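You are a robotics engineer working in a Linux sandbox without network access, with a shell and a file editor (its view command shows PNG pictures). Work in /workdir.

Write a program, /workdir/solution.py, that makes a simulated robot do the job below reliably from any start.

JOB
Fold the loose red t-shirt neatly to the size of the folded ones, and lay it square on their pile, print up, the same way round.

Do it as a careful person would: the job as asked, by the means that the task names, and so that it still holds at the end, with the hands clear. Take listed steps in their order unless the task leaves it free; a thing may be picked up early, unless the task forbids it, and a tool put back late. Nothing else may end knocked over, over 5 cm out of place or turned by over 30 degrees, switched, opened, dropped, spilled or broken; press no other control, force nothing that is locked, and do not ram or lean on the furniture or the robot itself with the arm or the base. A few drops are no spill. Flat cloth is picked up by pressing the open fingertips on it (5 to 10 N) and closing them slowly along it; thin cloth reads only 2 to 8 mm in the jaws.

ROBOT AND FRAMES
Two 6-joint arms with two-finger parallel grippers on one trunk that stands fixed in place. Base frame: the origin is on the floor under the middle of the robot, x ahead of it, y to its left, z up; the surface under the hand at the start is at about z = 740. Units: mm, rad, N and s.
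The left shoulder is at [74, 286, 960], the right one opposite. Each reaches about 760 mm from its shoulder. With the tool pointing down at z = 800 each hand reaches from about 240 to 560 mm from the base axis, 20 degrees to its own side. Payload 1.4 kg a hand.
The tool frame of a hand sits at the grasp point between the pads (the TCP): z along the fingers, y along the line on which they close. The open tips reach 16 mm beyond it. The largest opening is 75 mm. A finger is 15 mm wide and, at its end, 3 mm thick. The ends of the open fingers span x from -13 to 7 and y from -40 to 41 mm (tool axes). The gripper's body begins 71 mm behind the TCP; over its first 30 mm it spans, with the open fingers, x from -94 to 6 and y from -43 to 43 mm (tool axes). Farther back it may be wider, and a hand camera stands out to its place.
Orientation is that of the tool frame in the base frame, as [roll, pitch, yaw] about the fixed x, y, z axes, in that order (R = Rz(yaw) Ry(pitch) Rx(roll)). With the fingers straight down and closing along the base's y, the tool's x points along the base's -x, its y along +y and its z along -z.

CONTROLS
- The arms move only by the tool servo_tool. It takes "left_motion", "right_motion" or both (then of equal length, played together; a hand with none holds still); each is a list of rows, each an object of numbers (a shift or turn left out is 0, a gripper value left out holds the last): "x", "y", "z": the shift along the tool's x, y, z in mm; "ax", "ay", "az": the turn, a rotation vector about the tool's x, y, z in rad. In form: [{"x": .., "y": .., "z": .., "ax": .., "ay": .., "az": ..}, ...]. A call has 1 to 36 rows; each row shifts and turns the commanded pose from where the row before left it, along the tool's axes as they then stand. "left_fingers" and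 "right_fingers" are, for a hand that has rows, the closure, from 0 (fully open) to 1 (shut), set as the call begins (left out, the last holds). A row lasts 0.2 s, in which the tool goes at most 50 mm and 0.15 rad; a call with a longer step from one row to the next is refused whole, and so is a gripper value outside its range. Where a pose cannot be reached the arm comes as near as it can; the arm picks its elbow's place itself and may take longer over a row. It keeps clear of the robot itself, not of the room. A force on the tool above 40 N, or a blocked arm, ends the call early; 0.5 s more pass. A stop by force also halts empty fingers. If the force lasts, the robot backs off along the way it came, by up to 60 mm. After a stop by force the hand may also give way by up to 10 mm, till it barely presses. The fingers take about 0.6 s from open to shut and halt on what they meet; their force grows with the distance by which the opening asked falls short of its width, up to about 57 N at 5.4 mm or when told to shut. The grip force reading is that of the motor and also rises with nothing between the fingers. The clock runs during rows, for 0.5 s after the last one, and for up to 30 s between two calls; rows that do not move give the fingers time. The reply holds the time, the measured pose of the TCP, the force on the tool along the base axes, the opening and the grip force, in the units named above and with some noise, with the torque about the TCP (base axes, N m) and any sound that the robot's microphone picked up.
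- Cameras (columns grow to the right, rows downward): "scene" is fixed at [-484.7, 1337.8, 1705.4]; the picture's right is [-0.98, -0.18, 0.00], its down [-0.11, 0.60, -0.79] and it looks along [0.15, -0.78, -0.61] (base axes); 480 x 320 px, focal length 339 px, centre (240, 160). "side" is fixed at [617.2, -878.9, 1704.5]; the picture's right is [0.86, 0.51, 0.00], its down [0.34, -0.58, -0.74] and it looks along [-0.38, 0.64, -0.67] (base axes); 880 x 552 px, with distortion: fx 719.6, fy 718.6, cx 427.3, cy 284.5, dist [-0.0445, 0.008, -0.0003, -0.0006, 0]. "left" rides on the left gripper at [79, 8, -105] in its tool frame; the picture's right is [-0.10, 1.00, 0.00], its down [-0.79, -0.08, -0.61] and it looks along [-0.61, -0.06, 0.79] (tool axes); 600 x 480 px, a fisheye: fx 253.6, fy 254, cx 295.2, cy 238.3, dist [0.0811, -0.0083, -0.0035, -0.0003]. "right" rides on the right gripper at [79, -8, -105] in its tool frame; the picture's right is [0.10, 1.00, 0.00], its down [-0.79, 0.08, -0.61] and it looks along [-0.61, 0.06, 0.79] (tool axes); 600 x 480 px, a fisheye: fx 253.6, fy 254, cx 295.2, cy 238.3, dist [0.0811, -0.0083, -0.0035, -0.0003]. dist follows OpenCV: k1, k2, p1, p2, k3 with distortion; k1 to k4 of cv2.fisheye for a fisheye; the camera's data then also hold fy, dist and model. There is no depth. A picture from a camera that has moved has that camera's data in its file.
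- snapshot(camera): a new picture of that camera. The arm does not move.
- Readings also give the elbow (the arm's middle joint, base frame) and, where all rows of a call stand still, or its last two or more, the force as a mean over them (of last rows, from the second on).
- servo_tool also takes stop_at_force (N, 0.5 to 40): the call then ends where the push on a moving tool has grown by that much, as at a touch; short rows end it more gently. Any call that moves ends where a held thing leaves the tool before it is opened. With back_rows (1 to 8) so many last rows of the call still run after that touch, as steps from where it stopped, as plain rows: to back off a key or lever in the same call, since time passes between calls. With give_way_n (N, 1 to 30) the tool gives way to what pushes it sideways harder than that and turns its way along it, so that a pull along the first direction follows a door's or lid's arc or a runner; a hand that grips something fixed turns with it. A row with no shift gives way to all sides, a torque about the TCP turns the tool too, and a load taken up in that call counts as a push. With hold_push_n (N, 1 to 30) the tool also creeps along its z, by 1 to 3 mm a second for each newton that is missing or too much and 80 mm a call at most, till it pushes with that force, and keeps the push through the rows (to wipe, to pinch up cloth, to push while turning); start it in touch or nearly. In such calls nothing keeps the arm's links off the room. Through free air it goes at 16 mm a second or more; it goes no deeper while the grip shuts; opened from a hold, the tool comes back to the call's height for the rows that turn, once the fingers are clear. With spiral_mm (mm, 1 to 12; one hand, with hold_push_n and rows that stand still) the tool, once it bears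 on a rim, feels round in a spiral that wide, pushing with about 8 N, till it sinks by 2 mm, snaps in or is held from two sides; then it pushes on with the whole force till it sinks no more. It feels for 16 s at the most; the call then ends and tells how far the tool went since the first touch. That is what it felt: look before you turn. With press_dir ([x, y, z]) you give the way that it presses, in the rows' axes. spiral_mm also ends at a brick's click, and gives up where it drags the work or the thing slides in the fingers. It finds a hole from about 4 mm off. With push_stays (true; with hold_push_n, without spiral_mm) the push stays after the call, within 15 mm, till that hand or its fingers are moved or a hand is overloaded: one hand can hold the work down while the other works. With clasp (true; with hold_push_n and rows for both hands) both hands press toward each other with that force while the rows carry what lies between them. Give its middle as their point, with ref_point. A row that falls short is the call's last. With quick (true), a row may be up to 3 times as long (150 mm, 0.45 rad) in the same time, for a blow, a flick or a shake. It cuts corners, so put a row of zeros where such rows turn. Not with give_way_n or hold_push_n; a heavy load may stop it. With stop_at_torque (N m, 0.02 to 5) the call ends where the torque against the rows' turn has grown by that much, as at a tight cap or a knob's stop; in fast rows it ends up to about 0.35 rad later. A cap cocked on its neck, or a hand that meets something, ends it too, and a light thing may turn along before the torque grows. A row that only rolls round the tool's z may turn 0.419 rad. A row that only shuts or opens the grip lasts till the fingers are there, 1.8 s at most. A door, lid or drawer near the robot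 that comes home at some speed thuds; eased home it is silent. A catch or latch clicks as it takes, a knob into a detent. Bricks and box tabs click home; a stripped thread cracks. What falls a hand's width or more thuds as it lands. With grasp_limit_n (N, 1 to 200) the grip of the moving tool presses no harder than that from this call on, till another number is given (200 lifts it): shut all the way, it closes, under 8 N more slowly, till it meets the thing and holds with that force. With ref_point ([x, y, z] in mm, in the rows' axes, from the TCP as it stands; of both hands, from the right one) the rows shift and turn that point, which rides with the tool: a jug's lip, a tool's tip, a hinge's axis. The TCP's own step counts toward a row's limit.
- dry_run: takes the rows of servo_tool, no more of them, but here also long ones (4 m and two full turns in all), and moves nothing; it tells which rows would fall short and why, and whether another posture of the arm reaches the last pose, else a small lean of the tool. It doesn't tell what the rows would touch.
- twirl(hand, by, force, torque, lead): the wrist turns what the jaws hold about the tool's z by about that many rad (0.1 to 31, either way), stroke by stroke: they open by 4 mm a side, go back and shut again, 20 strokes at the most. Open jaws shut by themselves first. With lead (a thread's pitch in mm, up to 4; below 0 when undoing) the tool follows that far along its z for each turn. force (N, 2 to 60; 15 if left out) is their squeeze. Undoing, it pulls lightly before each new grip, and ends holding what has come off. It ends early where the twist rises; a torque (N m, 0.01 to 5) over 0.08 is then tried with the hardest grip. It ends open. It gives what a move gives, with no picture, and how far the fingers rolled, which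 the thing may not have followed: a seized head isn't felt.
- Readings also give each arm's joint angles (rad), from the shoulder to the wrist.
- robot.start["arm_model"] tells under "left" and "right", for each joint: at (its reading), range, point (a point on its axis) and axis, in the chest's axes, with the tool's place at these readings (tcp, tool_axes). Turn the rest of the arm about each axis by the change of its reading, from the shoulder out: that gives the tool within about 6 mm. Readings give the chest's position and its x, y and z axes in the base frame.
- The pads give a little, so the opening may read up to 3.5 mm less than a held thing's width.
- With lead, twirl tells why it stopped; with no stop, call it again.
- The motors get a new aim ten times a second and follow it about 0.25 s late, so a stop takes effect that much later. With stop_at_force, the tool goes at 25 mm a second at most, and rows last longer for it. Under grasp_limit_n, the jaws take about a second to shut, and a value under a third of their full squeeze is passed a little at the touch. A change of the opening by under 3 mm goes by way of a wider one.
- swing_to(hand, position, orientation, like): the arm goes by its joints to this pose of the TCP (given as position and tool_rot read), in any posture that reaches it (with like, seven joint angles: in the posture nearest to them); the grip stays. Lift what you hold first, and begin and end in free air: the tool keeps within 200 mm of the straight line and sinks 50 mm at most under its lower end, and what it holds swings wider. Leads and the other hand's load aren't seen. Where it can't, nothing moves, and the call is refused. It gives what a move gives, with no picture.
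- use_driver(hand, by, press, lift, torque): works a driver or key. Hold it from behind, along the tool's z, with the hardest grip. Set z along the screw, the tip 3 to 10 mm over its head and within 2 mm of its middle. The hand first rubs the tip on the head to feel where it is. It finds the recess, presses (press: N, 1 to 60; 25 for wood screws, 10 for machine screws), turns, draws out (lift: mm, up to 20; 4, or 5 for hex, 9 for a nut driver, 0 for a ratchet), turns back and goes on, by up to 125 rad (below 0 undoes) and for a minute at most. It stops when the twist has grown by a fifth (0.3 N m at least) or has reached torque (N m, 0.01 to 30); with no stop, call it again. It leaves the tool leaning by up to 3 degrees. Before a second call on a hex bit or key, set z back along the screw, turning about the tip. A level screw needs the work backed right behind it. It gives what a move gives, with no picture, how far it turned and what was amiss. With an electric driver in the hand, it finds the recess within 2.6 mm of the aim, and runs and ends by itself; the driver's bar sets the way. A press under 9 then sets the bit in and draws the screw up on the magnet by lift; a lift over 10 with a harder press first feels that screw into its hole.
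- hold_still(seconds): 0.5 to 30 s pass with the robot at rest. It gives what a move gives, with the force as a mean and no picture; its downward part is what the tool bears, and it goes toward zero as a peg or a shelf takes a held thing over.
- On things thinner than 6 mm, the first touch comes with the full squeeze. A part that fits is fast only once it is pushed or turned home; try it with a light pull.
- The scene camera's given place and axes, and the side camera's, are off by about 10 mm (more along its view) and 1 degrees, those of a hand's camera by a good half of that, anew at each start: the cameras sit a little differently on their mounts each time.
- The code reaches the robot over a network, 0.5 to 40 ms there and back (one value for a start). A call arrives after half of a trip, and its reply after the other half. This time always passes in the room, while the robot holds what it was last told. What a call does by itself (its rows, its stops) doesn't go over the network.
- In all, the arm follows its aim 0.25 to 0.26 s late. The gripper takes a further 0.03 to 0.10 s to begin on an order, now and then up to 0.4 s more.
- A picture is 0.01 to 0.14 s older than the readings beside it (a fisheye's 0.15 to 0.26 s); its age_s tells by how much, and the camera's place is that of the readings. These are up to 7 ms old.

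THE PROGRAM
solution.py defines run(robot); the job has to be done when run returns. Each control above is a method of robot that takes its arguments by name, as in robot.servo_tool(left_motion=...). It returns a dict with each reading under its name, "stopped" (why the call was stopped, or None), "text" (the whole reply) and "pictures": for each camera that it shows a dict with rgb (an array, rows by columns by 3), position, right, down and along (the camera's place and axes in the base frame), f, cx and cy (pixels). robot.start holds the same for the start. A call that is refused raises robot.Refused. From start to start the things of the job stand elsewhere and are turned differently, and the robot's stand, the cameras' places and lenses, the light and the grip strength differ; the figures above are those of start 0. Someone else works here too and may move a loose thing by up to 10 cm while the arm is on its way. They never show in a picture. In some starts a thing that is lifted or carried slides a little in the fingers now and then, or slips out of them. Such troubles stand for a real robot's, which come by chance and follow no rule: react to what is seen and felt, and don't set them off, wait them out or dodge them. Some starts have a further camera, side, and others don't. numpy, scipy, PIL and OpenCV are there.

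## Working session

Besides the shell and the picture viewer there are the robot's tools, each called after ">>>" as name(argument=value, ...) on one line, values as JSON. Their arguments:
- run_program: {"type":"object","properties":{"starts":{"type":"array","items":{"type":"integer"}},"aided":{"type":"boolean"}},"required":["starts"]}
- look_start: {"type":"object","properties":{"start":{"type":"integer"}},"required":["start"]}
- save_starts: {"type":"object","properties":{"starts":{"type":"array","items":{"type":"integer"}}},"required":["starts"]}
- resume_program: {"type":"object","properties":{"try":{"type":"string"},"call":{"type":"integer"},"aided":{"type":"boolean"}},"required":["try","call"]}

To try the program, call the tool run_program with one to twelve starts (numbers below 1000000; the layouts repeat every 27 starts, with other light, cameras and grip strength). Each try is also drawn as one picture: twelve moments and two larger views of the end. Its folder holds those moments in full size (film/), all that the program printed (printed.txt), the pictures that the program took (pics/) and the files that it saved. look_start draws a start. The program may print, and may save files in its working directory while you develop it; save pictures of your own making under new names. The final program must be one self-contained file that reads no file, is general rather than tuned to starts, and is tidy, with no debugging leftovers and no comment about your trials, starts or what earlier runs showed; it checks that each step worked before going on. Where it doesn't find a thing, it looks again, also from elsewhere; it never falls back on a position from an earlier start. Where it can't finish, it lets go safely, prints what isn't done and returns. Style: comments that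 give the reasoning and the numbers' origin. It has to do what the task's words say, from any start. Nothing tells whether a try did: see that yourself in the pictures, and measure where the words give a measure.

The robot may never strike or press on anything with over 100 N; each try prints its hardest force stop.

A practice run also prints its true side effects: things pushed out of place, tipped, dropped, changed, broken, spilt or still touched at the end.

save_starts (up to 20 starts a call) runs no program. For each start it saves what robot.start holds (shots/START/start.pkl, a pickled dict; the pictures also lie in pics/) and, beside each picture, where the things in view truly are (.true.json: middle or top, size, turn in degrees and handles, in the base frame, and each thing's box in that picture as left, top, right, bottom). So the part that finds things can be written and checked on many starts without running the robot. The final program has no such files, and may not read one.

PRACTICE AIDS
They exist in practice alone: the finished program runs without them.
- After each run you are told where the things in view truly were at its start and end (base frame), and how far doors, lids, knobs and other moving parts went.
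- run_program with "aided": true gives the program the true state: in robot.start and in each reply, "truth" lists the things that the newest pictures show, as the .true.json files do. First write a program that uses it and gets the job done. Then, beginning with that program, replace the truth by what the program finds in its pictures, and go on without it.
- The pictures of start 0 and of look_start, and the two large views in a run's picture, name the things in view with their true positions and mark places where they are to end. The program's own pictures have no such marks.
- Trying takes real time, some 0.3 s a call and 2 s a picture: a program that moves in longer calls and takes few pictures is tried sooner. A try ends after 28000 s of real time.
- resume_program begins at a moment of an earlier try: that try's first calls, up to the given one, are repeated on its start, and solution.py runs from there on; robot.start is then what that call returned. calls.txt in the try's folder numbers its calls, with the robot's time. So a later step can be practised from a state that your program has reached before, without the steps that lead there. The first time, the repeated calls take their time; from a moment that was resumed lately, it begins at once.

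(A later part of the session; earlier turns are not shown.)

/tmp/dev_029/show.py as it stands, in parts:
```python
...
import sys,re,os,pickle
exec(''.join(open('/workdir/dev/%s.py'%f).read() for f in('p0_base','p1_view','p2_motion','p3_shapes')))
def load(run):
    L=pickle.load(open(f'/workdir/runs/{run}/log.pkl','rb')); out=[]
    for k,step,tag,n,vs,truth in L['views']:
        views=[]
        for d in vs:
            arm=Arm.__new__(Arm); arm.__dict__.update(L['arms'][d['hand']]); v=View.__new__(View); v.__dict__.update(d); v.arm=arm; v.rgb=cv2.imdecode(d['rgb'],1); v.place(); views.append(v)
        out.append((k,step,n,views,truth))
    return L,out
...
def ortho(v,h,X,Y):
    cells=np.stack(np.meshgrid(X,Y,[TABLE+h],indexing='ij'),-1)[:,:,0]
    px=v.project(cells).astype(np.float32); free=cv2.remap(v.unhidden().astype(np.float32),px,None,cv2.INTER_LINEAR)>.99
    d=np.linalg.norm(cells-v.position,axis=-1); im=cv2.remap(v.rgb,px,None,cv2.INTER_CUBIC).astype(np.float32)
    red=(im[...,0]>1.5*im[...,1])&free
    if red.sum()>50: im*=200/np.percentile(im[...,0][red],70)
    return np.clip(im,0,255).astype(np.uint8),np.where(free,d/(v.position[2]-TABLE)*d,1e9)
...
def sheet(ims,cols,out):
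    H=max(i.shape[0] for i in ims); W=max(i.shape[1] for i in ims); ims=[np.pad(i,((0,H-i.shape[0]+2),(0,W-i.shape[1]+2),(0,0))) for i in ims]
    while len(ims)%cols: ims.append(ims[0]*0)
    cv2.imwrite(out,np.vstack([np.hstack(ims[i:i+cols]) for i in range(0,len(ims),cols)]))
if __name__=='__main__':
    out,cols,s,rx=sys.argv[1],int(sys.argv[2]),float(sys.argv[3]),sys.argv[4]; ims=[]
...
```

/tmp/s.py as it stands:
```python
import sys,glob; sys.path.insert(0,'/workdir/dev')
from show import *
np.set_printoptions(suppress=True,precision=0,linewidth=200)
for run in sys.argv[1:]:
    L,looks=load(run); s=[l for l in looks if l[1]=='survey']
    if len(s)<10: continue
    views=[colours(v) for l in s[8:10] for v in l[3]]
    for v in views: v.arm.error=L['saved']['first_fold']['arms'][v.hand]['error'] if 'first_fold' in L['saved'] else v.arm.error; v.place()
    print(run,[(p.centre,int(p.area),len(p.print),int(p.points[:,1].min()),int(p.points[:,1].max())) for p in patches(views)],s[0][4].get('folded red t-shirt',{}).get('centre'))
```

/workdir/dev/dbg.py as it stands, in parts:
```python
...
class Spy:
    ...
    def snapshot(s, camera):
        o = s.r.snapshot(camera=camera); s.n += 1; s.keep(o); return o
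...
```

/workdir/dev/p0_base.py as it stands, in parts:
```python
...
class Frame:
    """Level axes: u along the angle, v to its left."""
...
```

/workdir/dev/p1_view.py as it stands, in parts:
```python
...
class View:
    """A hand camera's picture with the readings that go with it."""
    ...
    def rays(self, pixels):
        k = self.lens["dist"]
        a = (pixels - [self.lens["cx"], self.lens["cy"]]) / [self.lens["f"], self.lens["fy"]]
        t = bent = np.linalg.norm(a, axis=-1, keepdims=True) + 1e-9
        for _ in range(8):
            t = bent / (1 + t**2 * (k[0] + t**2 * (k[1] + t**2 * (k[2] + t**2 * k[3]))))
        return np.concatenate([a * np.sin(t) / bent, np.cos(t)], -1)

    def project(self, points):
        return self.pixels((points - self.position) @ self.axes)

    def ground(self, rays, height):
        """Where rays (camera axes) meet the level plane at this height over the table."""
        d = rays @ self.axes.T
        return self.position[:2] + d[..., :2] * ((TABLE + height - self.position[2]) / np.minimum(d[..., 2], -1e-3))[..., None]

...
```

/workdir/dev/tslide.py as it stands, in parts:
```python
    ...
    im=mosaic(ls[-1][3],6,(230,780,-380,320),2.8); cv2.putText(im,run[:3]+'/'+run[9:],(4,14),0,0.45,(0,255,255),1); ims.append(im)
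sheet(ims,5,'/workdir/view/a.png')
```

>>> run_program(starts=[83,87,92,94,96,98,100,101,103,104,105,107], aided=false)

```text
start 83: the program ran to its end; ended at 222 s after 159 calls; force stops 0; side effects: none; picture: runs/051_start83/film.png
truly, at the start (base frame, mm): red t-shirt middle [470.0, -81.0, 744.0], its own corners (two of the hem, then the upper outer ends) [[362.0, 167.0, 756.0], [407.0, -160.0, 749.0], [468.0, -349.0, 742.0], [549.0, -68.0, 748.0]], the middle of its top edge [650.0, -153.0, 742.0], 81% lying open; folded red t-shirt middle [389.0, -515.0, 771.0], turned -81.0 degrees; folded red t-shirt middle [400.0, -504.0, 750.0], turned -84.0 degrees; red tape gun middle [406.0, 335.0, 769.0], turned 0.0 degrees
truly, at the end (base frame, mm): red t-shirt middle [374.0, -509.0, 793.0], its own corners (two of the hem, then the upper outer ends) [[460.0, -470.0, 792.0], [462.0, -520.0, 789.0], [410.0, -444.0, 803.0], [356.0, -517.0, 788.0]], the middle of its top edge [488.0, -487.0, 783.0], 28% lying open; folded red t-shirt middle [388.0, -516.0, 771.0], turned -81.0 degrees; folded red t-shirt middle [400.0, -504.0, 750.0], turned -84.0 degrees; red tape gun middle [406.0, 335.0, 769.0], turned 0.0 degrees; brown carton right top flap middle [464.0, 515.0, 744.0], turned to -0.0 degrees (shut 90.0, open 0.0); brown carton back wall middle [387.0, 550.0, 751.0], turned to 178.0 degrees (shut 90.0, open 0.0); brown carton back bottom flap middle [306.0, 550.0, 751.0], turned to 0.0 degrees (shut 90.0, open 0.0)
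truly, parts that move: brown carton right bottom flap turns from 90 (shut) to 0 (open) degrees: -0 at the start, -0 to -0 on the way, -0 at the end; brown carton right wall turns from 90 (shut) to 0 (open) degrees: 2 at the start, 2 to 2 on the way, 2 at the end; brown carton back bottom flap turns from 90 (shut) to 0 (open) degrees: 0 at the start, 0 to 0 on the way, 0 at the end; brown carton back wall turns from 90 (shut) to 0 (open) degrees: 178 at the start, 178 to 178 on the way, 178 at the end; brown carton back top flap turns from 90 (shut) to 0 (open) degrees: 0 at the start, 0 to 0 on the way, 0 at the end; brown carton right top flap turns from 90 (shut) to 0 (open) degrees: -0 at the start, -0 to -0 on the way, -0 at the end; brown carton front bottom flap turns from 90 (shut) to 0 (open) degrees: 0 at the start, 0 to 0 on the way, 0 at the end
Done: the shirt measures 225 x 200 mm on a pile of 224 x 188 mm, is turned by 2 degrees and reaches 15 mm beyond the pile.

start 87: the program ran to its end; ended at 221 s after 157 calls; force stops 0; side effects: none; picture: runs/051_start87/film.png
truly, at the start (base frame, mm): red t-shirt middle [398.0, -25.0, 744.0], its own corners (two of the hem, then the upper outer ends) [[217.0, 178.0, 756.0], [362.0, -119.0, 749.0], [479.0, -280.0, 743.0], [468.0, 12.0, 749.0]], the middle of its top edge [591.0, -37.0, 742.0], 82% lying open; folded red t-shirt middle [350.0, -386.0, 771.0], turned -93.0 degrees; red tape gun middle [406.0, 435.0, 769.0], turned 0.0 degrees; folded red t-shirt middle [360.0, -385.0, 750.0], turned -95.0 degrees
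truly, at the end (base frame, mm): red t-shirt middle [339.0, -375.0, 794.0], its own corners (two of the hem, then the upper outer ends) [[444.0, -348.0, 794.0], [439.0, -402.0, 796.0], [376.0, -321.0, 804.0], [302.0, -369.0, 787.0]], the middle of its top edge [448.0, -371.0, 797.0], 27% lying open; folded red t-shirt middle [350.0, -386.0, 771.0], turned -93.0 degrees; folded red t-shirt middle [360.0, -385.0, 750.0], turned -95.0 degrees; red tape gun middle [406.0, 435.0, 769.0], turned 0.0 degrees
truly, parts that move: brown carton right bottom flap turns from 90 (shut) to 0 (open) degrees: -0 at the start, -0 to -0 on the way, -0 at the end; brown carton back bottom flap turns from 90 (shut) to 0 (open) degrees: 0 at the start, 0 to 0 on the way, 0 at the end; brown carton back wall turns from 90 (shut) to 0 (open) degrees: 178 at the start, 178 to 178 on the way, 178 at the end; brown carton right top flap turns from 90 (shut) to 0 (open) degrees: -0 at the start, -0 to -0 on the way, -0 at the end; brown carton back top flap turns from 90 (shut) to 0 (open) degrees: 0 at the start, 0 to 0 on the way, 0 at the end; brown carton right wall turns from 90 (shut) to 0 (open) degrees: 2 at the start, 2 to 2 on the way, 2 at the end
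Done: the shirt measures 217 x 198 mm on a pile of 223 x 189 mm, is turned by 4 degrees and reaches 16 mm beyond the pile.

start 92: the program ran to its end; ended at 244 s after 176 calls; force stops 0; side effects: none; picture: runs/051_start92/film.png
truly, at the start (base frame, mm): red t-shirt middle [535.0, 58.0, 744.0], its own corners (two of the hem, then the upper outer ends) [[395.0, 291.0, 756.0], [483.0, -28.0, 749.0], [568.0, -207.0, 743.0], [611.0, 81.0, 749.0]], the middle of its top edge [723.0, 11.0, 742.0], 82% lying open; red tape gun middle [456.0, 485.0, 769.0], turned 0.0 degrees
truly, at the end (base frame, mm): red t-shirt middle [568.0, -347.0, 793.0], its own corners (two of the hem, then the upper outer ends) [[652.0, -349.0, 792.0], [639.0, -396.0, 792.0], [615.0, -299.0, 800.0], [607.0, -396.0, 794.0]], the middle of its top edge [680.0, -370.0, 783.0], 27% lying open; folded red t-shirt middle [584.0, -349.0, 771.0], turned -104.0 degrees; folded red t-shirt middle [593.0, -349.0, 750.0], turned -107.0 degrees; red tape gun middle [456.0, 485.0, 769.0], turned 0.0 degrees
truly, parts that move: brown carton right bottom flap turns from 90 (shut) to 0 (open) degrees: -0 at the start, -0 to -0 on the way, -0 at the end; brown carton right wall turns from 90 (shut) to 0 (open) degrees: 2 at the start, 2 to 2 on the way, 2 at the end; brown carton back bottom flap turns from 90 (shut) to 0 (open) degrees: 0 at the start, 0 to 0 on the way, 0 at the end; brown carton back wall turns from 90 (shut) to 0 (open) degrees: 178 at the start, 178 to 178 on the way, 178 at the end
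Done: the shirt measures 221 x 191 mm on a pile of 223 x 190 mm, is turned by 1 degrees and reaches 5 mm beyond the pile.

start 94: the program ran to its end; ended at 221 s after 161 calls; force stops 0; side effects: none; picture: runs/051_start94/film.png
truly, at the start (base frame, mm): red t-shirt middle [431.0, 71.0, 744.0], its own corners (two of the hem, then the upper outer ends) [[210.0, 228.0, 756.0], [417.0, -29.0, 749.0], [567.0, -159.0, 743.0], [491.0, 123.0, 749.0]], the middle of its top edge [622.0, 103.0, 742.0], 82% lying open; folded red t-shirt middle [338.0, -342.0, 771.0], turned -90.0 degrees; folded red t-shirt middle [348.0, -339.0, 750.0], turned -92.0 degrees; red tape gun middle [356.0, 485.0, 769.0], turned 0.0 degrees
truly, at the end (base frame, mm): red t-shirt middle [325.0, -340.0, 793.0], its own corners (two of the hem, then the upper outer ends) [[407.0, -320.0, 792.0], [401.0, -368.0, 792.0], [372.0, -284.0, 801.0], [368.0, -385.0, 794.0]], the middle of its top edge [439.0, -333.0, 783.0], 27% lying open; folded red t-shirt middle [338.0, -342.0, 771.0], turned -90.0 degrees; folded red t-shirt middle [348.0, -339.0, 750.0], turned -92.0 degrees; red tape gun middle [356.0, 485.0, 769.0], turned 0.0 degrees
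truly, parts that move: brown carton back wall turns from 90 (shut) to 0 (open) degrees: 178 at the start, 178 to 178 on the way, 178 at the end; brown carton right wall turns from 90 (shut) to 0 (open) degrees: 2 at the start, 2 to 2 on the way, 2 at the end; brown carton right top flap turns from 90 (shut) to 0 (open) degrees: -0 at the start, -0 to -0 on the way, -0 at the end; brown carton right bottom flap turns from 90 (shut) to 0 (open) degrees: -0 at the start, -0 to -0 on the way, -0 at the end
Done: the shirt measures 225 x 189 mm on a pile of 224 x 190 mm, is turned by 1 degrees and reaches 5 mm beyond the pile.

start 96: the program ran to its end; ended at 287 s after 213 calls; force stops 1, the hardest at 40 N; side effects: none; picture: runs/051_start96/film.png
truly, at the start (base frame, mm): red t-shirt middle [438.0, 30.0, 744.0], its own corners (two of the hem, then the upper outer ends) [[222.0, 193.0, 756.0], [421.0, -70.0, 749.0], [567.0, -205.0, 743.0], [500.0, 79.0, 749.0]], the middle of its top edge [630.0, 55.0, 742.0], 82% lying open; folded red t-shirt middle [362.0, -412.0, 771.0], turned -84.0 degrees; red tape gun middle [406.0, 435.0, 769.0], turned 0.0 degrees; folded red t-shirt middle [374.0, -404.0, 750.0], turned -86.0 degrees
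truly, at the end (base frame, mm): red t-shirt middle [346.0, -416.0, 794.0], its own corners (two of the hem, then the upper outer ends) [[428.0, -387.0, 791.0], [427.0, -409.0, 794.0], [382.0, -348.0, 797.0], [377.0, -453.0, 791.0]], the middle of its top edge [455.0, -407.0, 783.0], 26% lying open; folded red t-shirt middle [362.0, -412.0, 771.0], turned -84.0 degrees; folded red t-shirt middle [374.0, -404.0, 750.0], turned -86.0 degrees; red tape gun middle [406.0, 435.0, 769.0], turned 0.0 degrees
truly, parts that move: brown carton back bottom flap turns from 90 (shut) to 0 (open) degrees: 0 at the start, 0 to 0 on the way, 0 at the end; brown carton back wall turns from 90 (shut) to 0 (open) degrees: 178 at the start, 178 to 178 on the way, 178 at the end; brown carton right top flap turns from 90 (shut) to 0 (open) degrees: -0 at the start, -0 to -0 on the way, -0 at the end; brown carton back top flap turns from 90 (shut) to 0 (open) degrees: 0 at the start, 0 to 0 on the way, 0 at the end; brown carton right bottom flap turns from 90 (shut) to 0 (open) degrees: -0 at the start, -0 to -0 on the way, -0 at the end; brown carton right wall turns from 90 (shut) to 0 (open) degrees: 2 at the start, 2 to 2 on the way, 2 at the end
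Done: the shirt measures 224 x 181 mm on a pile of 224 x 190 mm, is turned by 2 degrees and reaches 5 mm beyond the pile.

start 98: the program ran to its end; ended at 216 s after 165 calls; force stops 0; side effects: none; picture: runs/051_start98/film.png
truly, at the start (base frame, mm): red t-shirt middle [437.0, 56.0, 744.0], its own corners (two of the hem, then the upper outer ends) [[315.0, 299.0, 756.0], [379.0, -26.0, 749.0], [451.0, -211.0, 743.0], [515.0, 74.0, 749.0]], the middle of its top edge [621.0, -5.0, 742.0], 82% lying open; red tape gun middle [356.0, 485.0, 769.0], turned 0.0 degrees; folded red t-shirt middle [432.0, -341.0, 771.0], turned -102.0 degrees; folded red t-shirt middle [441.0, -343.0, 750.0], turned -104.0 degrees
truly, at the end (base frame, mm): red t-shirt middle [417.0, -332.0, 793.0], its own corners (two of the hem, then the upper outer ends) [[529.0, -304.0, 790.0], [490.0, -374.0, 787.0], [489.0, -293.0, 797.0], [391.0, -333.0, 790.0]], the middle of its top edge [531.0, -345.0, 784.0], 29% lying open; folded red t-shirt middle [432.0, -341.0, 771.0], turned -102.0 degrees; folded red t-shirt middle [441.0, -343.0, 750.0], turned -104.0 degrees; red tape gun middle [356.0, 485.0, 769.0], turned 0.0 degrees
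truly, parts that move: brown carton right top flap turns from 90 (shut) to 0 (open) degrees: -0 at the start, -0 to -0 on the way, -0 at the end; brown carton back wall turns from 90 (shut) to 0 (open) degrees: 178 at the start, 178 to 178 on the way, 178 at the end; brown carton back top flap turns from 90 (shut) to 0 (open) degrees: 0 at the start, 0 to 0 on the way, 0 at the end; brown carton right wall turns from 90 (shut) to 0 (open) degrees: 2 at the start, 2 to 2 on the way, 2 at the end; brown carton right bottom flap turns from 90 (shut) to 0 (open) degrees: -0 at the start, -0 to -0 on the way, -0 at the end
Done: the shirt measures 222 x 208 mm on a pile of 221 x 189 mm, is turned by 2 degrees and reaches 17 mm beyond the pile.

start 100: the program ran to its end; ended at 238 s after 178 calls; force stops 1, the hardest at 40 N; side effects: none; picture: runs/051_start100/film.png
truly, at the start (base frame, mm): red t-shirt middle [475.0, 102.0, 744.0], its own corners (two of the hem, then the upper outer ends) [[345.0, 340.0, 756.0], [419.0, 18.0, 749.0], [497.0, -165.0, 743.0], [552.0, 122.0, 749.0]], the middle of its top edge [661.0, 46.0, 742.0], 82% lying open; red tape gun middle [406.0, 485.0, 769.0], turned 0.0 degrees; folded red t-shirt middle [467.0, -352.0, 771.0], turned -101.0 degrees; folded red t-shirt middle [477.0, -354.0, 750.0], turned -103.0 degrees
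truly, at the end (base frame, mm): red t-shirt middle [459.0, -348.0, 793.0], its own corners (two of the hem, then the upper outer ends) [[557.0, -335.0, 790.0], [535.0, -388.0, 788.0], [527.0, -315.0, 802.0], [437.0, -363.0, 787.0]], the middle of its top edge [571.0, -370.0, 783.0], 28% lying open; folded red t-shirt middle [467.0, -352.0, 771.0], turned -101.0 degrees; folded red t-shirt middle [477.0, -354.0, 750.0], turned -103.0 degrees; red tape gun middle [406.0, 485.0, 769.0], turned 0.0 degrees
truly, parts that move: brown carton right bottom flap turns from 90 (shut) to 0 (open) degrees: -0 at the start, -0 to -0 on the way, -0 at the end; brown carton right wall turns from 90 (shut) to 0 (open) degrees: 2 at the start, 2 to 2 on the way, 2 at the end; brown carton back top flap turns from 90 (shut) to 0 (open) degrees: 0 at the start, 0 to 0 on the way, 0 at the end
Done: the shirt measures 227 x 200 mm on a pile of 225 x 190 mm, is turned by -4 degrees and reaches 14 mm beyond the pile.

start 101: the program ran to its end; ended at 223 s after 163 calls; force stops 0; side effects: none; picture: runs/051_start101/film.png
truly, at the start (base frame, mm): red t-shirt middle [452.0, 50.0, 744.0], its own corners (two of the hem, then the upper outer ends) [[267.0, 248.0, 756.0], [418.0, -46.0, 750.0], [538.0, -204.0, 743.0], [522.0, 88.0, 749.0]], the middle of its top edge [645.0, 41.0, 742.0], 82% lying open; red tape gun middle [406.0, 435.0, 769.0], turned 0.0 degrees; folded red t-shirt middle [513.0, -401.0, 771.0], turned -90.0 degrees; folded red t-shirt middle [523.0, -399.0, 750.0], turned -93.0 degrees
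truly, at the end (base frame, mm): red t-shirt middle [504.0, -399.0, 793.0], its own corners (two of the hem, then the upper outer ends) [[589.0, -371.0, 793.0], [577.0, -429.0, 790.0], [552.0, -345.0, 798.0], [538.0, -437.0, 789.0]], the middle of its top edge [620.0, -387.0, 783.0], 29% lying open; folded red t-shirt middle [513.0, -401.0, 771.0], turned -90.0 degrees; folded red t-shirt middle [523.0, -399.0, 750.0], turned -93.0 degrees; red tape gun middle [406.0, 435.0, 769.0], turned 0.0 degrees
truly, parts that move: brown carton right bottom flap turns from 90 (shut) to 0 (open) degrees: -0 at the start, -0 to -0 on the way, -0 at the end; brown carton back bottom flap turns from 90 (shut) to 0 (open) degrees: 0 at the start, 0 to 0 on the way, 0 at the end; brown carton back wall turns from 90 (shut) to 0 (open) degrees: 178 at the start, 178 to 178 on the way, 178 at the end; brown carton right top flap turns from 90 (shut) to 0 (open) degrees: -0 at the start, -0 to -0 on the way, -0 at the end; brown carton back top flap turns from 90 (shut) to 0 (open) degrees: 0 at the start, 0 to 0 on the way, 0 at the end; brown carton right wall turns from 90 (shut) to 0 (open) degrees: 2 at the start, 2 to 2 on the way, 2 at the end
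Done: the shirt measures 229 x 201 mm on a pile of 224 x 192 mm, is turned by -1 degrees and reaches 8 mm beyond the pile.

start 103: the program ran to its end; ended at 187 s after 146 calls; force stops 0; side effects: none; picture: runs/051_start103/film.png
truly, at the start (base frame, mm): red t-shirt middle [411.0, 95.0, 744.0], its own corners (two of the hem, then the upper outer ends) [[239.0, 305.0, 756.0], [372.0, 2.0, 749.0], [482.0, -163.0, 743.0], [483.0, 129.0, 749.0]], the middle of its top edge [603.0, 76.0, 742.0], 82% lying open; folded red t-shirt middle [425.0, -365.0, 771.0], turned -74.0 degrees; folded red t-shirt middle [435.0, -353.0, 750.0], turned -77.0 degrees; red tape gun middle [406.0, 485.0, 769.0], turned 0.0 degrees
truly, at the end (base frame, mm): red t-shirt middle [471.0, -17.0, 745.0], its own corners (two of the hem, then the upper outer ends) [[409.0, 170.0, 742.0], [539.0, 201.0, 756.0], [438.0, -131.0, 749.0], [255.0, -123.0, 750.0]], the middle of its top edge [499.0, -209.0, 742.0], 73% lying open; folded red t-shirt middle [425.0, -365.0, 771.0], turned -74.0 degrees; red tape gun middle [406.0, 485.0, 769.0], turned 0.0 degrees; folded red t-shirt middle [435.0, -353.0, 750.0], turned -77.0 degrees; brown carton right bottom flap middle [310.0, 665.0, 744.0], turned to -0.0 degrees (shut 90.0, open 0.0)
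truly, parts that move: brown carton right bottom flap turns from 90 (shut) to 0 (open) degrees: -0 at the start, -0 to -0 on the way, -0 at the end; brown carton right wall turns from 90 (shut) to 0 (open) degrees: 2 at the start, 2 to 2 on the way, 2 at the end
Not done: fold in the second side, fold the shirt across, lay it on the pile, have it lie square on the pile (the side was not caught).

start 104: the program ran to its end; ended at 226 s after 163 calls; force stops 0; side effects: none; picture: runs/051_start104/film.png
truly, at the start (base frame, mm): red t-shirt middle [576.0, -101.0, 744.0], its own corners (two of the hem, then the upper outer ends) [[400.0, 106.0, 756.0], [539.0, -194.0, 749.0], [653.0, -357.0, 743.0], [648.0, -65.0, 749.0]], the middle of its top edge [769.0, -117.0, 742.0], 81% lying open; folded red t-shirt middle [412.0, -532.0, 771.0], turned -85.0 degrees; folded red t-shirt middle [424.0, -524.0, 750.0], turned -88.0 degrees; red tape gun middle [456.0, 335.0, 769.0], turned 0.0 degrees
truly, at the end (base frame, mm): red t-shirt middle [396.0, -529.0, 794.0], its own corners (two of the hem, then the upper outer ends) [[484.0, -520.0, 790.0], [488.0, -564.0, 789.0], [430.0, -468.0, 805.0], [376.0, -533.0, 788.0]], the middle of its top edge [510.0, -515.0, 783.0], 28% lying open; folded red t-shirt middle [412.0, -532.0, 771.0], turned -85.0 degrees; folded red t-shirt middle [424.0, -524.0, 750.0], turned -88.0 degrees; red tape gun middle [456.0, 335.0, 769.0], turned 0.0 degrees; brown carton right wall middle [437.0, 515.0, 744.0], turned to 2.0 degrees (shut 90.0, open 0.0); brown carton back bottom flap middle [356.0, 550.0, 751.0], turned to 0.0 degrees (shut 90.0, open 0.0); brown carton right top flap middle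 [514.0, 515.0, 744.0], turned to -0.0 degrees (shut 90.0, open 0.0); brown carton back wall middle [437.0, 550.0, 751.0], turned to 178.0 degrees (shut 90.0, open 0.0)
truly, parts that move: brown carton right bottom flap turns from 90 (shut) to 0 (open) degrees: -0 at the start, -0 to -0 on the way, -0 at the end; brown carton right wall turns from 90 (shut) to 0 (open) degrees: 2 at the start, 2 to 2 on the way, 2 at the end; brown carton back bottom flap turns from 90 (shut) to 0 (open) degrees: 0 at the start, 0 to 0 on the way, 0 at the end; brown carton back wall turns from 90 (shut) to 0 (open) degrees: 178 at the start, 178 to 178 on the way, 178 at the end; brown carton right top flap turns from 90 (shut) to 0 (open) degrees: -0 at the start, -0 to -0 on the way, -0 at the end; brown carton back top flap turns from 90 (shut) to 0 (open) degrees: 0 at the start, 0 to 0 on the way, 0 at the end; brown carton front bottom flap turns from 90 (shut) to 0 (open) degrees: 0 at the start, 0 to 0 on the way, 0 at the end
Done: the shirt measures 220 x 202 mm on a pile of 223 x 190 mm, is turned by -3 degrees and reaches 9 mm beyond the pile.

start 105: the program ran to its end; ended at 221 s after 162 calls; force stops 0; side effects: none; picture: runs/051_start105/film.png
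truly, at the start (base frame, mm): red t-shirt middle [452.0, 89.0, 744.0], its own corners (two of the hem, then the upper outer ends) [[271.0, 292.0, 756.0], [416.0, -5.0, 749.0], [533.0, -166.0, 743.0], [522.0, 126.0, 749.0]], the middle of its top edge [645.0, 77.0, 742.0], 82% lying open; folded red t-shirt middle [443.0, -360.0, 771.0], turned -74.0 degrees; folded red t-shirt middle [453.0, -349.0, 750.0], turned -76.0 degrees
truly, at the end (base frame, mm): red t-shirt middle [428.0, -364.0, 793.0], its own corners (two of the hem, then the upper outer ends) [[509.0, -329.0, 793.0], [524.0, -362.0, 793.0], [444.0, -301.0, 799.0], [434.0, -388.0, 789.0]], the middle of its top edge [534.0, -326.0, 783.0], 27% lying open; folded red t-shirt middle [443.0, -361.0, 771.0], turned -74.0 degrees; folded red t-shirt middle [453.0, -349.0, 750.0], turned -76.0 degrees; red tape gun middle [456.0, 485.0, 769.0], turned 0.0 degrees
truly, parts that move: brown carton back bottom flap turns from 90 (shut) to 0 (open) degrees: 0 at the start, 0 to 0 on the way, 0 at the end; brown carton right bottom flap turns from 90 (shut) to 0 (open) degrees: -0 at the start, -0 to -0 on the way, -0 at the end; brown carton right wall turns from 90 (shut) to 0 (open) degrees: 2 at the start, 2 to 2 on the way, 2 at the end
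Done: the shirt measures 224 x 193 mm on a pile of 223 x 189 mm, is turned by 0 degrees and reaches 4 mm beyond the pile.

start 107: the program ran to its end; ended at 216 s after 158 calls; force stops 0; side effects: none; picture: runs/051_start107/film.png
truly, at the start (base frame, mm): red t-shirt middle [443.0, 152.0, 744.0], its own corners (two of the hem, then the upper outer ends) [[312.0, 390.0, 756.0], [388.0, 68.0, 749.0], [466.0, -115.0, 743.0], [520.0, 172.0, 749.0]], the middle of its top edge [629.0, 97.0, 742.0], 82% lying open; red tape gun middle [355.0, 535.0, 769.0], turned 0.0 degrees; folded red t-shirt middle [405.0, -317.0, 771.0], turned -85.0 degrees; folded red t-shirt middle [417.0, -309.0, 750.0], turned -88.0 degrees
truly, at the end (base frame, mm): red t-shirt middle [400.0, -309.0, 793.0], its own corners (two of the hem, then the upper outer ends) [[491.0, -270.0, 791.0], [495.0, -318.0, 799.0], [435.0, -253.0, 798.0], [428.0, -353.0, 790.0]], the middle of its top edge [509.0, -299.0, 793.0], 27% lying open; folded red t-shirt middle [405.0, -317.0, 771.0], turned -85.0 degrees; folded red t-shirt middle [417.0, -309.0, 750.0], turned -88.0 degrees; red tape gun middle [355.0, 535.0, 769.0], turned 0.0 degrees
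truly, parts that move: brown carton right bottom flap turns from 90 (shut) to 0 (open) degrees: -0 at the start, -0 to -0 on the way, -0 at the end; brown carton back top flap turns from 90 (shut) to 0 (open) degrees: 0 at the start, 0 to 0 on the way, 0 at the end
Done: the shirt measures 222 x 198 mm on a pile of 221 x 189 mm, is turned by 0 degrees and reaches 13 mm beyond the pile.
```

```bash
cd /workdir; ls runs/051_start103 runs/051_start103/pics | head -80; cat runs/051_start96/printed.txt runs/051_start100/printed.txt runs/051_start103/printed.txt; cat > dev/upics.py <<'E'
# upics.py runs... : last look from above in an unaided run, rectified with the camera's given place
import sys,glob,json; sys.path.insert(0,'/workdir/dev')
from show import *
def pic(f):
    c=json.load(open(f[:-4]+'.json')); v=View.__new__(View); v.lens=c; v.rgb=cv2.imread(f); v.position=np.array(c['position']); v.axes=np.array([c[k] for k in('right','down','along')]).T; return v
if __name__=='__main__':
    ims=[]; n=260; k=1.2
    for run in sys.argv[1:]:
        fs=sorted(glob.glob(f'/workdir/runs/{run}/pics/*_right.png'))[-2:]; v=pic(fs[0])
        b,g,r=cv2.split(v.rgb.astype(np.float32)); m=((r-g)/(r+g+14)>.2).astype(np.uint8); m[330:]=0
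        _,lab,st,ce=cv2.connectedComponentsWithStats(m); i=1+np.argmax(st[1:,4]); c=v.ground(v.rays(ce[i][None]),55)[0]
        f=Frame(c,0); g=(n/2-np.arange(n))*k; U,V=np.meshgrid(g,g,indexing='ij'); pts=np.dstack([f(U,V),np.full((n,n),795)])
        im=cv2.remap(v.rgb,v.project(pts).astype(np.float32),None,cv2.INTER_CUBIC); cv2.putText(im,run[:3]+'/'+run[9:],(4,12),0,0.4,(255,255,255),1); ims.append(im)
    sheet(ims,4,'/workdir/view/a.png')
E
python3 dev/upics.py 051_start{83,87,92,94,96,98,100,101,104,105,107}
```

```text
runs/051_start103:
calls.txt
film
film.png
pics
printed.txt
solution.py

runs/051_start103/pics:
000_left.json
000_left.png
000_right.json
000_right.png
000_scene.json
000_scene.png
000_side.json
000_side.png
002_left.json
002_left.png
003_right.json
003_right.png
005_left.json
005_left.png
007_right.json
007_right.png
009_left.json
009_left.png
010_right.json
010_right.png
012_left.json
012_left.png
013_right.json
013_right.png
016_left.json
016_left.png
017_right.json
017_right.png
019_left.json
019_left.png
020_right.json
020_right.png
023_left.json
023_left.png
024_right.json
024_right.png
026_left.json
026_left.png
027_right.json
027_right.png
029_left.json
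029_left.png
030_right.json
030_right.png
033_left.json
033_left.png
034_right.json
034_right.png
037_left.json
037_left.png
038_right.json
038_right.png
040_right.json
040_right.png
043_right.json
043_right.png
045_left.json
045_left.png
046_right.json
046_right.png
049_left.json
049_left.png
050_right.json
050_right.png
061_left.json
061_left.png
062_right.json
062_right.png
064_right.json
064_right.png
082_left.json
Done: the shirt measures 224 x 181 mm on a pile of 224 x 190 mm, is turned by 2 degrees and reaches 5 mm beyond the pile.
Done: the shirt measures 227 x 200 mm on a pile of 225 x 190 mm, is turned by -4 degrees and reaches 14 mm beyond the pile.
Not done: fold in the second side, fold the shirt across, lay it on the pile, have it lie square on the pile (the side was not caught).
```

View /workdir/view/a.png

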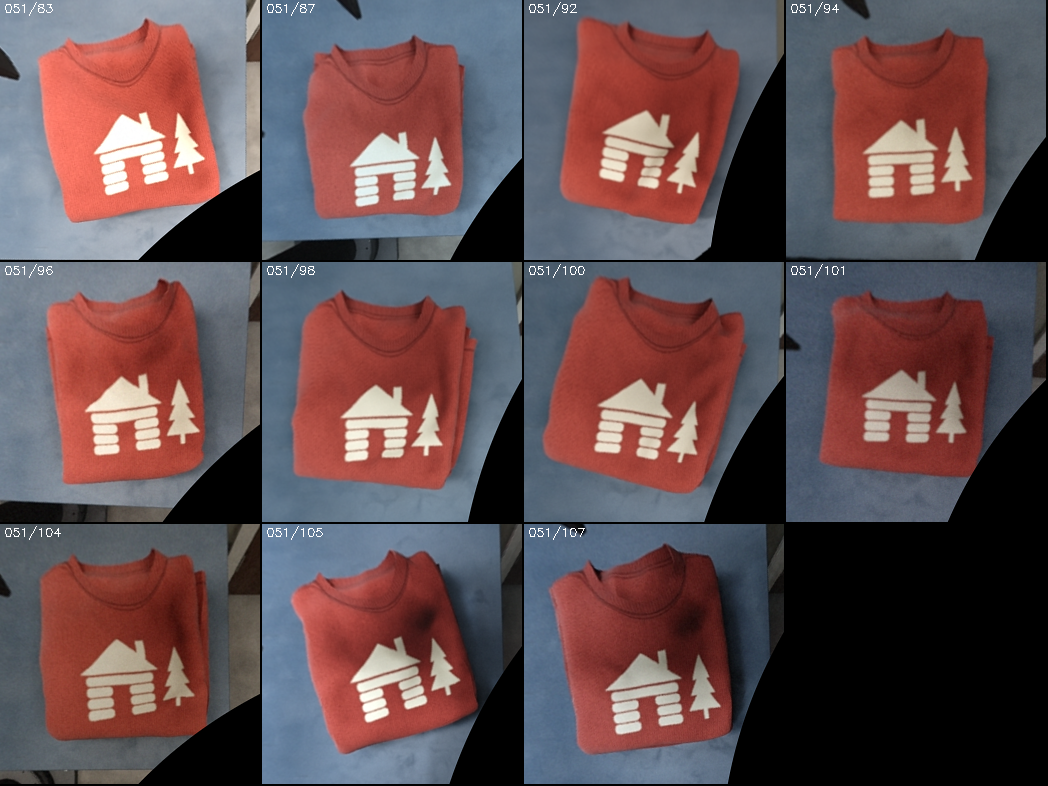

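```bash
cd /workdir; ls runs/051_start103/pics | grep png | tail -32 | tr '\n' ' '; sed -n '76,146p' runs/051_start103/calls.txt | tr '\n' ';'; cat > dev/usheet.py <<'E'
# usheet.py run cols scale ids... : raw pictures side by side
import sys,glob; sys.path.insert(0,'/workdir/dev')
from show import *
run,cols,s=sys.argv[1],int(sys.argv[2]),float(sys.argv[3]); ims=[]
fs=sorted(glob.glob(f'/workdir/runs/{run}/pics/*.png')); a,b=map(int,sys.argv[4:6])
for f in fs:
    n=int(os.path.basename(f)[:3])
    if a<=n<=b and ('left' in f or 'right' in f):
        im=cv2.resize(cv2.imread(f)[20:400,50:550],None,fx=s,fy=s,interpolation=cv2.INTER_AREA); cv2.putText(im,os.path.basename(f)[:-4],(4,14),0,0.45,(0,255,255),1); ims.append(im)
sheet(ims,cols,'/workdir/view/a.png')
E
python3 dev/usheet.py 051_start103 4 0.62 95 200
```

```text
030_right.png 033_left.png 034_right.png 037_left.png 038_right.png 040_right.png 043_right.png 045_left.png 046_right.png 049_left.png 050_right.png 061_left.png 062_right.png 064_right.png 082_left.png 084_left.png 100_left.png 101_right.png 104_right.png 105_left.png 120_left.png 121_right.png 123_right.png 124_left.png 138_left.png 139_right.png 142_right.png 143_left.png 156_left.png 158_right.png 160_right.png 161_left.png 76 92.2 s servo_tool;77 93.2 s servo_tool;78 96.8 s servo_tool;79 101.4 s servo_tool;80 102.2 s servo_tool;81 103.2 s servo_tool;82 105.7 s servo_tool;83 106.1 s snapshot;84 106.1 s snapshot;85 108.2 s servo_tool;86 108.6 s snapshot;87 108.7 s snapshot;88 109.8 s servo_tool;89 110.6 s servo_tool;90 111.4 s servo_tool;91 113.5 s servo_tool;92 119.2 s servo_tool;93 120.0 s servo_tool;94 120.9 s servo_tool;95 121.7 s servo_tool;96 122.6 s servo_tool;97 124.0 s servo_tool;98 125.3 s servo_tool;99 127.3 s servo_tool;100 127.7 s snapshot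;101 127.8 s snapshot;102 129.9 s servo_tool;103 130.4 s snapshot;104 130.4 s snapshot;105 131.5 s servo_tool;106 132.2 s servo_tool;107 134.4 s servo_tool;108 139.9 s servo_tool;109 140.6 s servo_tool;110 141.6 s servo_tool;111 142.3 s servo_tool;112 143.2 s servo_tool;113 144.4 s servo_tool;114 145.9 s servo_tool;115 148.0 s servo_tool;116 148.5 s snapshot;117 148.5 s snapshot;118 150.6 s servo_tool;119 151.0 s snapshot;120 151.1 s snapshot;121 152.2 s servo_tool;122 152.9 s servo_tool;123 155.0 s servo_tool;124 160.5 s servo_tool;125 161.4 s servo_tool;126 162.3 s servo_tool;127 163.1 s servo_tool;128 164.2 s servo_tool;129 165.4 s servo_tool;130 166.7 s servo_tool;131 168.7 s servo_tool;132 169.1 s snapshot;133 169.2 s snapshot;134 171.4 s servo_tool;135 171.8 s snapshot;136 171.9 s snapshot;137 173.0 s servo_tool;138 173.7 s servo_tool;139 175.8 s servo_tool;140 181.3 s servo_tool;141 182.1 s servo_tool;142 183.0 s servo_tool;143 183.8 s servo_tool;144 184.7 s servo_tool;145 185.9 s servo_tool;146 187.2 s servo_tool;
```

View /workdir/view/a.png

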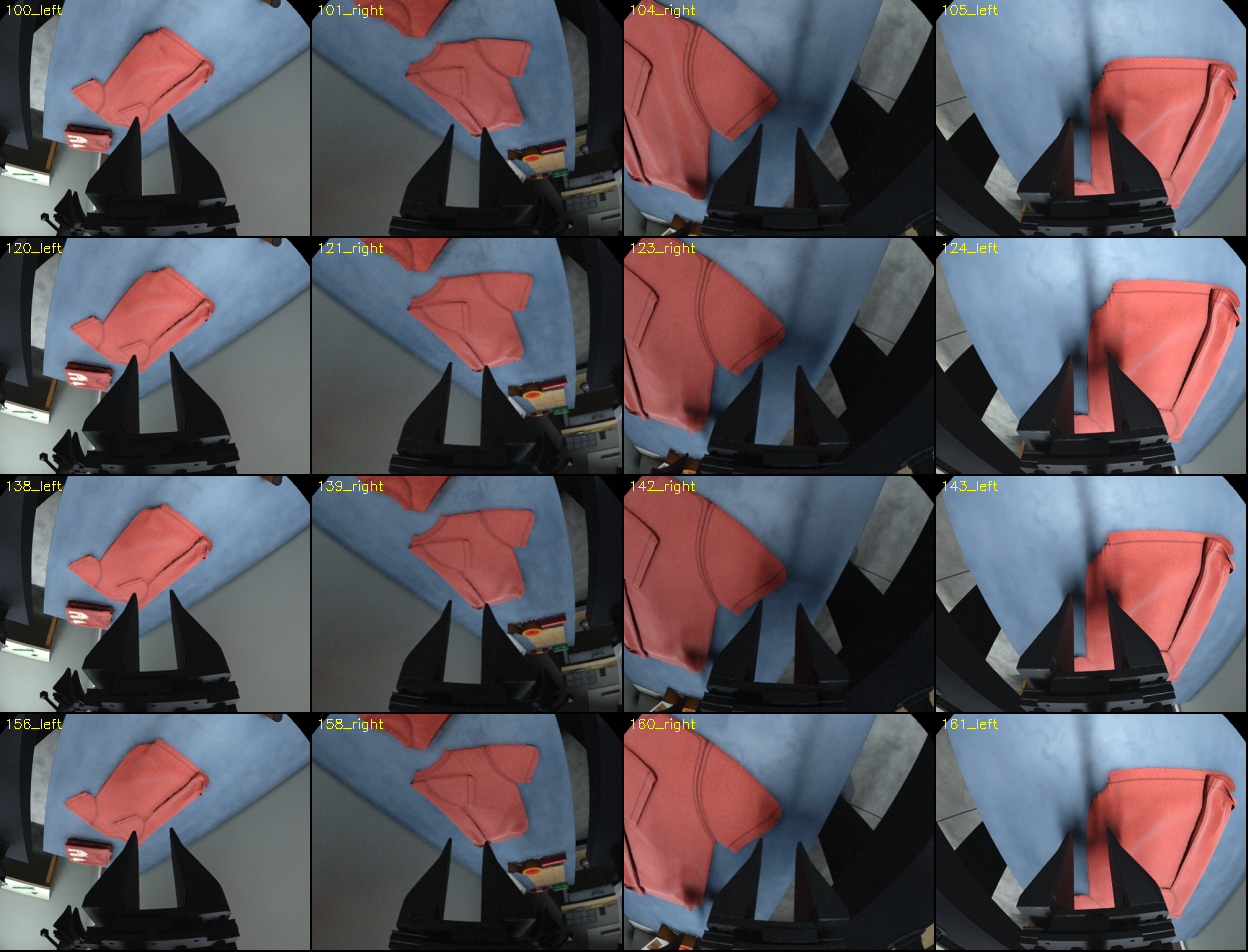

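>>> save_starts(starts=[103,96,100])

```text
shots/103: start.pkl, pics/000_scene.true.json, pics/000_right.true.json, pics/000_left.true.json, pics/000_side.true.json
shots/96: start.pkl, pics/000_scene.true.json, pics/000_right.true.json, pics/000_left.true.json, pics/000_side.true.json
shots/100: start.pkl, pics/000_scene.true.json, pics/000_right.true.json, pics/000_left.true.json, pics/000_side.true.json
```

```bash
cd /workdir; cp solution.py dev/old/solution_051.py; for s in 96 100; do echo "== $s"; awk '{print $1":"$2":"substr($4,1,3)}' runs/051_start$s/calls.txt | tr '\n' ' ' | cut -c400-2600; echo; ls runs/051_start$s/pics | grep png | tr '\n' ' ' | cut -c330-; echo; done
```

```text
== 96
36:39.1:ser 37:39.5:sna 38:43.8:ser 39:44.2:sna 40:44.3:sna 41:46.7:ser 42:47.1:sna 43:47.1:sna 44:48.2:ser 45:49.0:ser 46:49.7:ser 47:50.6:ser 48:52.8:ser 49:53.9:ser 50:55.6:ser 51:57.2:ser 52:58.1:ser 53:60.6:ser 54:61.0:sna 55:61.0:sna 56:63.5:ser 57:63.9:sna 58:65.0:ser 59:65.7:ser 60:67.8:ser 61:70.4:ser 62:71.2:ser 63:72.5:ser 64:74.9:ser 65:75.9:ser 66:76.7:ser 67:77.4:ser 68:78.3:ser 69:79.5:ser 70:80.8:ser 71:83.2:ser 72:83.7:sna 73:83.7:sna 74:86.5:ser 75:86.9:sna 76:87.9:ser 77:88.7:ser 78:90.8:ser 79:93.4:ser 80:94.2:ser 81:95.5:ser 82:98.3:ser 83:100.4:ser 84:102.2:ser 85:104.3:ser 86:105.3:ser 87:107.0:ser 88:107.5:sna 89:109.1:ser 90:109.5:sna 91:110.5:ser 92:111.3:ser 93:113.4:ser 94:116.8:ser 95:117.6:ser 96:118.5:ser 97:122.5:ser 98:127.0:ser 99:127.7:ser 100:133.3:ser 101:135.7:ser 102:136.1:sna 103:136.2:sna 104:138.6:ser 105:139.0:sna 106:139.0:sna 107:140.1:ser 108:140.9:ser 109:143.0:ser 110:145.7:ser 111:146.5:ser 112:147.2:ser 113:148.2:ser 114:149.1:ser 115:150.4:ser 116:151.8:ser 117:154.0:ser 118:154.5:sna 119:154.5:sna 120:156.8:ser 121:157.2:sna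 122:157.2:sna 123:158.3:ser 124:159.1:ser 125:161.2:ser 126:166.7:ser 127:167.4:ser 128:168.4:ser 129:169.1:ser 130:170.1:ser 131:171.3:ser 132:172.7:ser 133:174.9:ser 134:175.4:sna 135:175.4:sna 136:177.8:ser 137:178.2:sna 138:178.2:sna 139:179.3:ser 140:180.1:ser 141:182.2:ser 142:185.2:ser 143:186.0:ser 144:189.2:ser 145:189.9:ser 146:190.8:ser 147:191.9:ser 148:194.3:ser 149:194.7:sna 150:194.7:sna 151:197.2:ser 152:197.6:sna 153:197.7:sna 154:198.8:ser 155:199.5:ser 156:200.2:ser 157:201.0:ser 158:203.1:ser 159:204.5:ser 160:206.6:ser 161:208.8:ser 162:209.8:ser 163:212.5:ser 164:213.0:sna 165:213.0:sna 166:215.1:ser 167:215.5:sna 168:216.6:ser 169:217.3:ser 170:218.0:ser 171:218.7:ser 172:220.9:ser 173:223.6:ser 174:224.8:ser 175:226.6:ser 176:228.6:ser 177:229.0:sna 178:230.0:ser 179:230.7:ser 180:231.5:ser 181:233.6:ser 182:236.3:ser 183:237.6:ser 184:238.8:ser 185:242.0:ser 186:243.7:ser 187:244.7:ser 188:245.9:ser 189:248.7:ser 190:249.1:sna 191:249.2:sna 192:250.9:ser 193:251.3:sna 194:255.3:ser 195:255.7:sna 196:258.4:ser 197:258.8:sna 198:259.8:ser 199:260.6:ser 200:261.3:ser 20

eft.png 038_right.png 040_right.png 043_right.png 045_left.png 047_right.png 049_left.png 050_right.png 063_left.png 065_right.png 067_right.png 085_left.png 086_right.png 089_right.png 105_left.png 107_left.png 122_left.png 123_right.png 125_right.png 126_left.png 140_left.png 141_right.png 143_right.png 145_left.png 158_left.png 159_right.png 162_right.png 163_left.png 175_left.png 176_right.png 178_left.png 179_right.png 192_left.png 193_right.png 195_left.png 206_right.png 220_left.png 221_right.png 224_right.png 226_right.png 228_right.png 244_right.png 246_right.png 

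== 100
36:38.9:ser 37:39.3:sna 38:43.2:ser 39:43.7:sna 40:43.7:sna 41:46.1:ser 42:46.5:sna 43:46.6:sna 44:47.7:ser 45:48.4:ser 46:50.5:ser 47:51.5:ser 48:52.9:ser 49:54.5:ser 50:55.4:ser 51:57.6:ser 52:58.0:sna 53:58.0:sna 54:60.5:ser 55:60.9:sna 56:61.9:ser 57:62.8:ser 58:64.9:ser 59:67.3:ser 60:68.0:ser 61:69.4:ser 62:71.7:ser 63:72.8:ser 64:73.5:ser 65:74.2:ser 66:75.1:ser 67:76.3:ser 68:77.6:ser 69:79.8:ser 70:80.2:sna 71:80.2:sna 72:82.8:ser 73:83.3:sna 74:84.3:ser 75:85.0:ser 76:87.1:ser 77:89.9:ser 78:90.8:ser 79:92.4:ser 80:94.7:ser 81:95.4:ser 82:96.1:ser 83:96.9:ser 84:99.0:ser 85:100.9:ser 86:103.3:ser 87:104.2:ser 88:106.0:ser 89:106.4:sna 90:107.8:ser 91:108.2:sna 92:109.2:ser 93:109.9:ser 94:112.0:ser 95:114.7:ser 96:115.5:ser 97:116.4:ser 98:120.0:ser 99:124.5:ser 100:125.2:ser 101:125.9:ser 102:126.6:ser 103:127.5:ser 104:129.9:ser 105:130.3:sna 106:130.4:sna 107:132.4:ser 108:132.9:sna 109:132.9:sna 110:134.0:ser 111:134.7:ser 112:136.8:ser 113:139.6:ser 114:140.4:ser 115:143.6:ser 116:144.6:ser 117:145.5:ser 118:146.6:ser 119:148.9:ser 120:149.3:sna 121:149.4:sna 122:152.3:ser 123:152.7:sna 124:152.8:sna 125:153.9:ser 126:154.6:ser 127:156.7:ser 128:158.2:ser 129:160.3:ser 130:162.7:ser 131:163.7:ser 132:166.7:ser 133:167.1:sna 134:167.1:sna 135:169.2:ser 136:169.6:sna 137:170.6:ser 138:171.3:ser 139:173.4:ser 140:176.4:ser 141:177.2:ser 142:178.9:ser 143:180.9:ser 144:181.3:sna 145:182.3:ser 146:183.1:ser 147:185.2:ser 148:188.6:ser 149:189.3:ser 150:190.4:ser 151:193.4:ser 152:195.2:ser 153:196.1:ser 154:197.2:ser 155:200.0:ser 156:200.4:sna 157:200.4:sna 158:202.1:ser 159:202.5:sna 160:206.4:ser 161:206.8:sna 162:209.1:ser 163:209.6:sna 164:210.6:ser 165:211.4:ser 166:213.5:ser 167:217.2:ser 168:217.9:ser 169:219.1:ser 170:226.4:ser 171:227.2:ser 172:227.9:ser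 173:228.9:ser 174:229.6:ser 175:233.4:ser 176:233.8:sna 177:237.9:ser 178:238.4:sna 

eft.png 038_right.png 040_right.png 043_right.png 045_left.png 046_right.png 049_left.png 050_right.png 061_left.png 062_right.png 064_right.png 083_left.png 084_right.png 086_right.png 106_left.png 108_left.png 125_left.png 126_right.png 129_right.png 130_left.png 143_left.png 144_right.png 146_left.png 147_right.png 158_left.png 159_right.png 161_left.png 170_right.png 184_left.png 185_right.png 187_right.png 189_right.png 191_right.png 206_right.png 208_right.png 
```

```bash
cd /workdir; cat > dev/probe.py <<'E'
def run(robot):
    print(robot.start["text"][:1500])
    for c in ("left", "right", "side", "scene"):
        try: robot.snapshot(camera=c)
        except robot.Refused: pass
E
cp dev/probe.py solution.py
```

```text
(no output)
```

>>> resume_program(try="051_start103", call=93, aided=true)

```text
start 103: the program ran to its end; ended at 120 s after 4 calls; force stops 0; side effects: child tee is still touched; picture: runs/053_start103/film.png
truly, at the start (base frame, mm): red t-shirt middle [411.0, 95.0, 744.0], its own corners (two of the hem, then the upper outer ends) [[239.0, 305.0, 756.0], [372.0, 2.0, 749.0], [482.0, -163.0, 743.0], [483.0, 129.0, 749.0]], the middle of its top edge [603.0, 76.0, 742.0], 82% lying open; folded red t-shirt middle [425.0, -365.0, 771.0], turned -74.0 degrees; folded red t-shirt middle [435.0, -353.0, 750.0], turned -77.0 degrees; red tape gun middle [406.0, 485.0, 769.0], turned 0.0 degrees
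truly, at the end (base frame, mm): red t-shirt middle [504.0, -9.0, 745.0], its own corners (two of the hem, then the upper outer ends) [[429.0, 180.0, 742.0], [572.0, 212.0, 756.0], [470.0, -125.0, 749.0], [283.0, -114.0, 743.0]], the middle of its top edge [530.0, -203.0, 742.0], 74% lying open; folded red t-shirt middle [435.0, -353.0, 750.0], turned -77.0 degrees; folded red t-shirt middle [425.0, -365.0, 771.0], turned -74.0 degrees; red tape gun middle [406.0, 485.0, 769.0], turned 0.0 degrees
truly, parts that move: brown carton right bottom flap turns from 90 (shut) to 0 (open) degrees: -0 at the start, -0 to -0 on the way, -0 at the end; brown carton right wall turns from 90 (shut) to 0 (open) degrees: 2 at the start, 2 to 2 on the way, 2 at the end
clock: 120.0
left_position: [396.4, 183.7, 760.0]
left_tool_rot: [-3.109, -0.019, 1.492]
left_force: [1.1, -0.2, -0.7]
left_wrist_torque: [-0.01, -0.03, -0.03]
left_finger_gap: 0.0
left_finger_force: 0.2
left_joint angles: [0.45, 0.688, 0.0, 1.834, 0.658, 1.576, -1.197]
left_elbow: [229.0, 218.0, 1164.1]
right_position: [286.0, -101.2, 763.9]
right_tool_rot: [3.114, -0.007, -1.381]
right_force: [0.3, 0.7, -2.4]
right_wrist_torque: [0.01, -0.02, -0.05]
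right_finger_gap: 1.6
right_finger_force: 28.1
right_joint angles: [0.833, 0.545, 0.0, 2.072, 0.552, 1.56, -0.929]
right_elbow: [166.1, -184.0, 1186.0]
left joints allow a turn about the tool's z of: [0.698, -3.316]
right joints allow a turn about the tool's z of: [3.142, -1.047]
chest position: [-0.1, 0.0, 960.1]
chest axes: [[1.0, 0.0, 0.0], [0.0, 1.0, 0.0], [0.0, 0.0, 1.0]]
```

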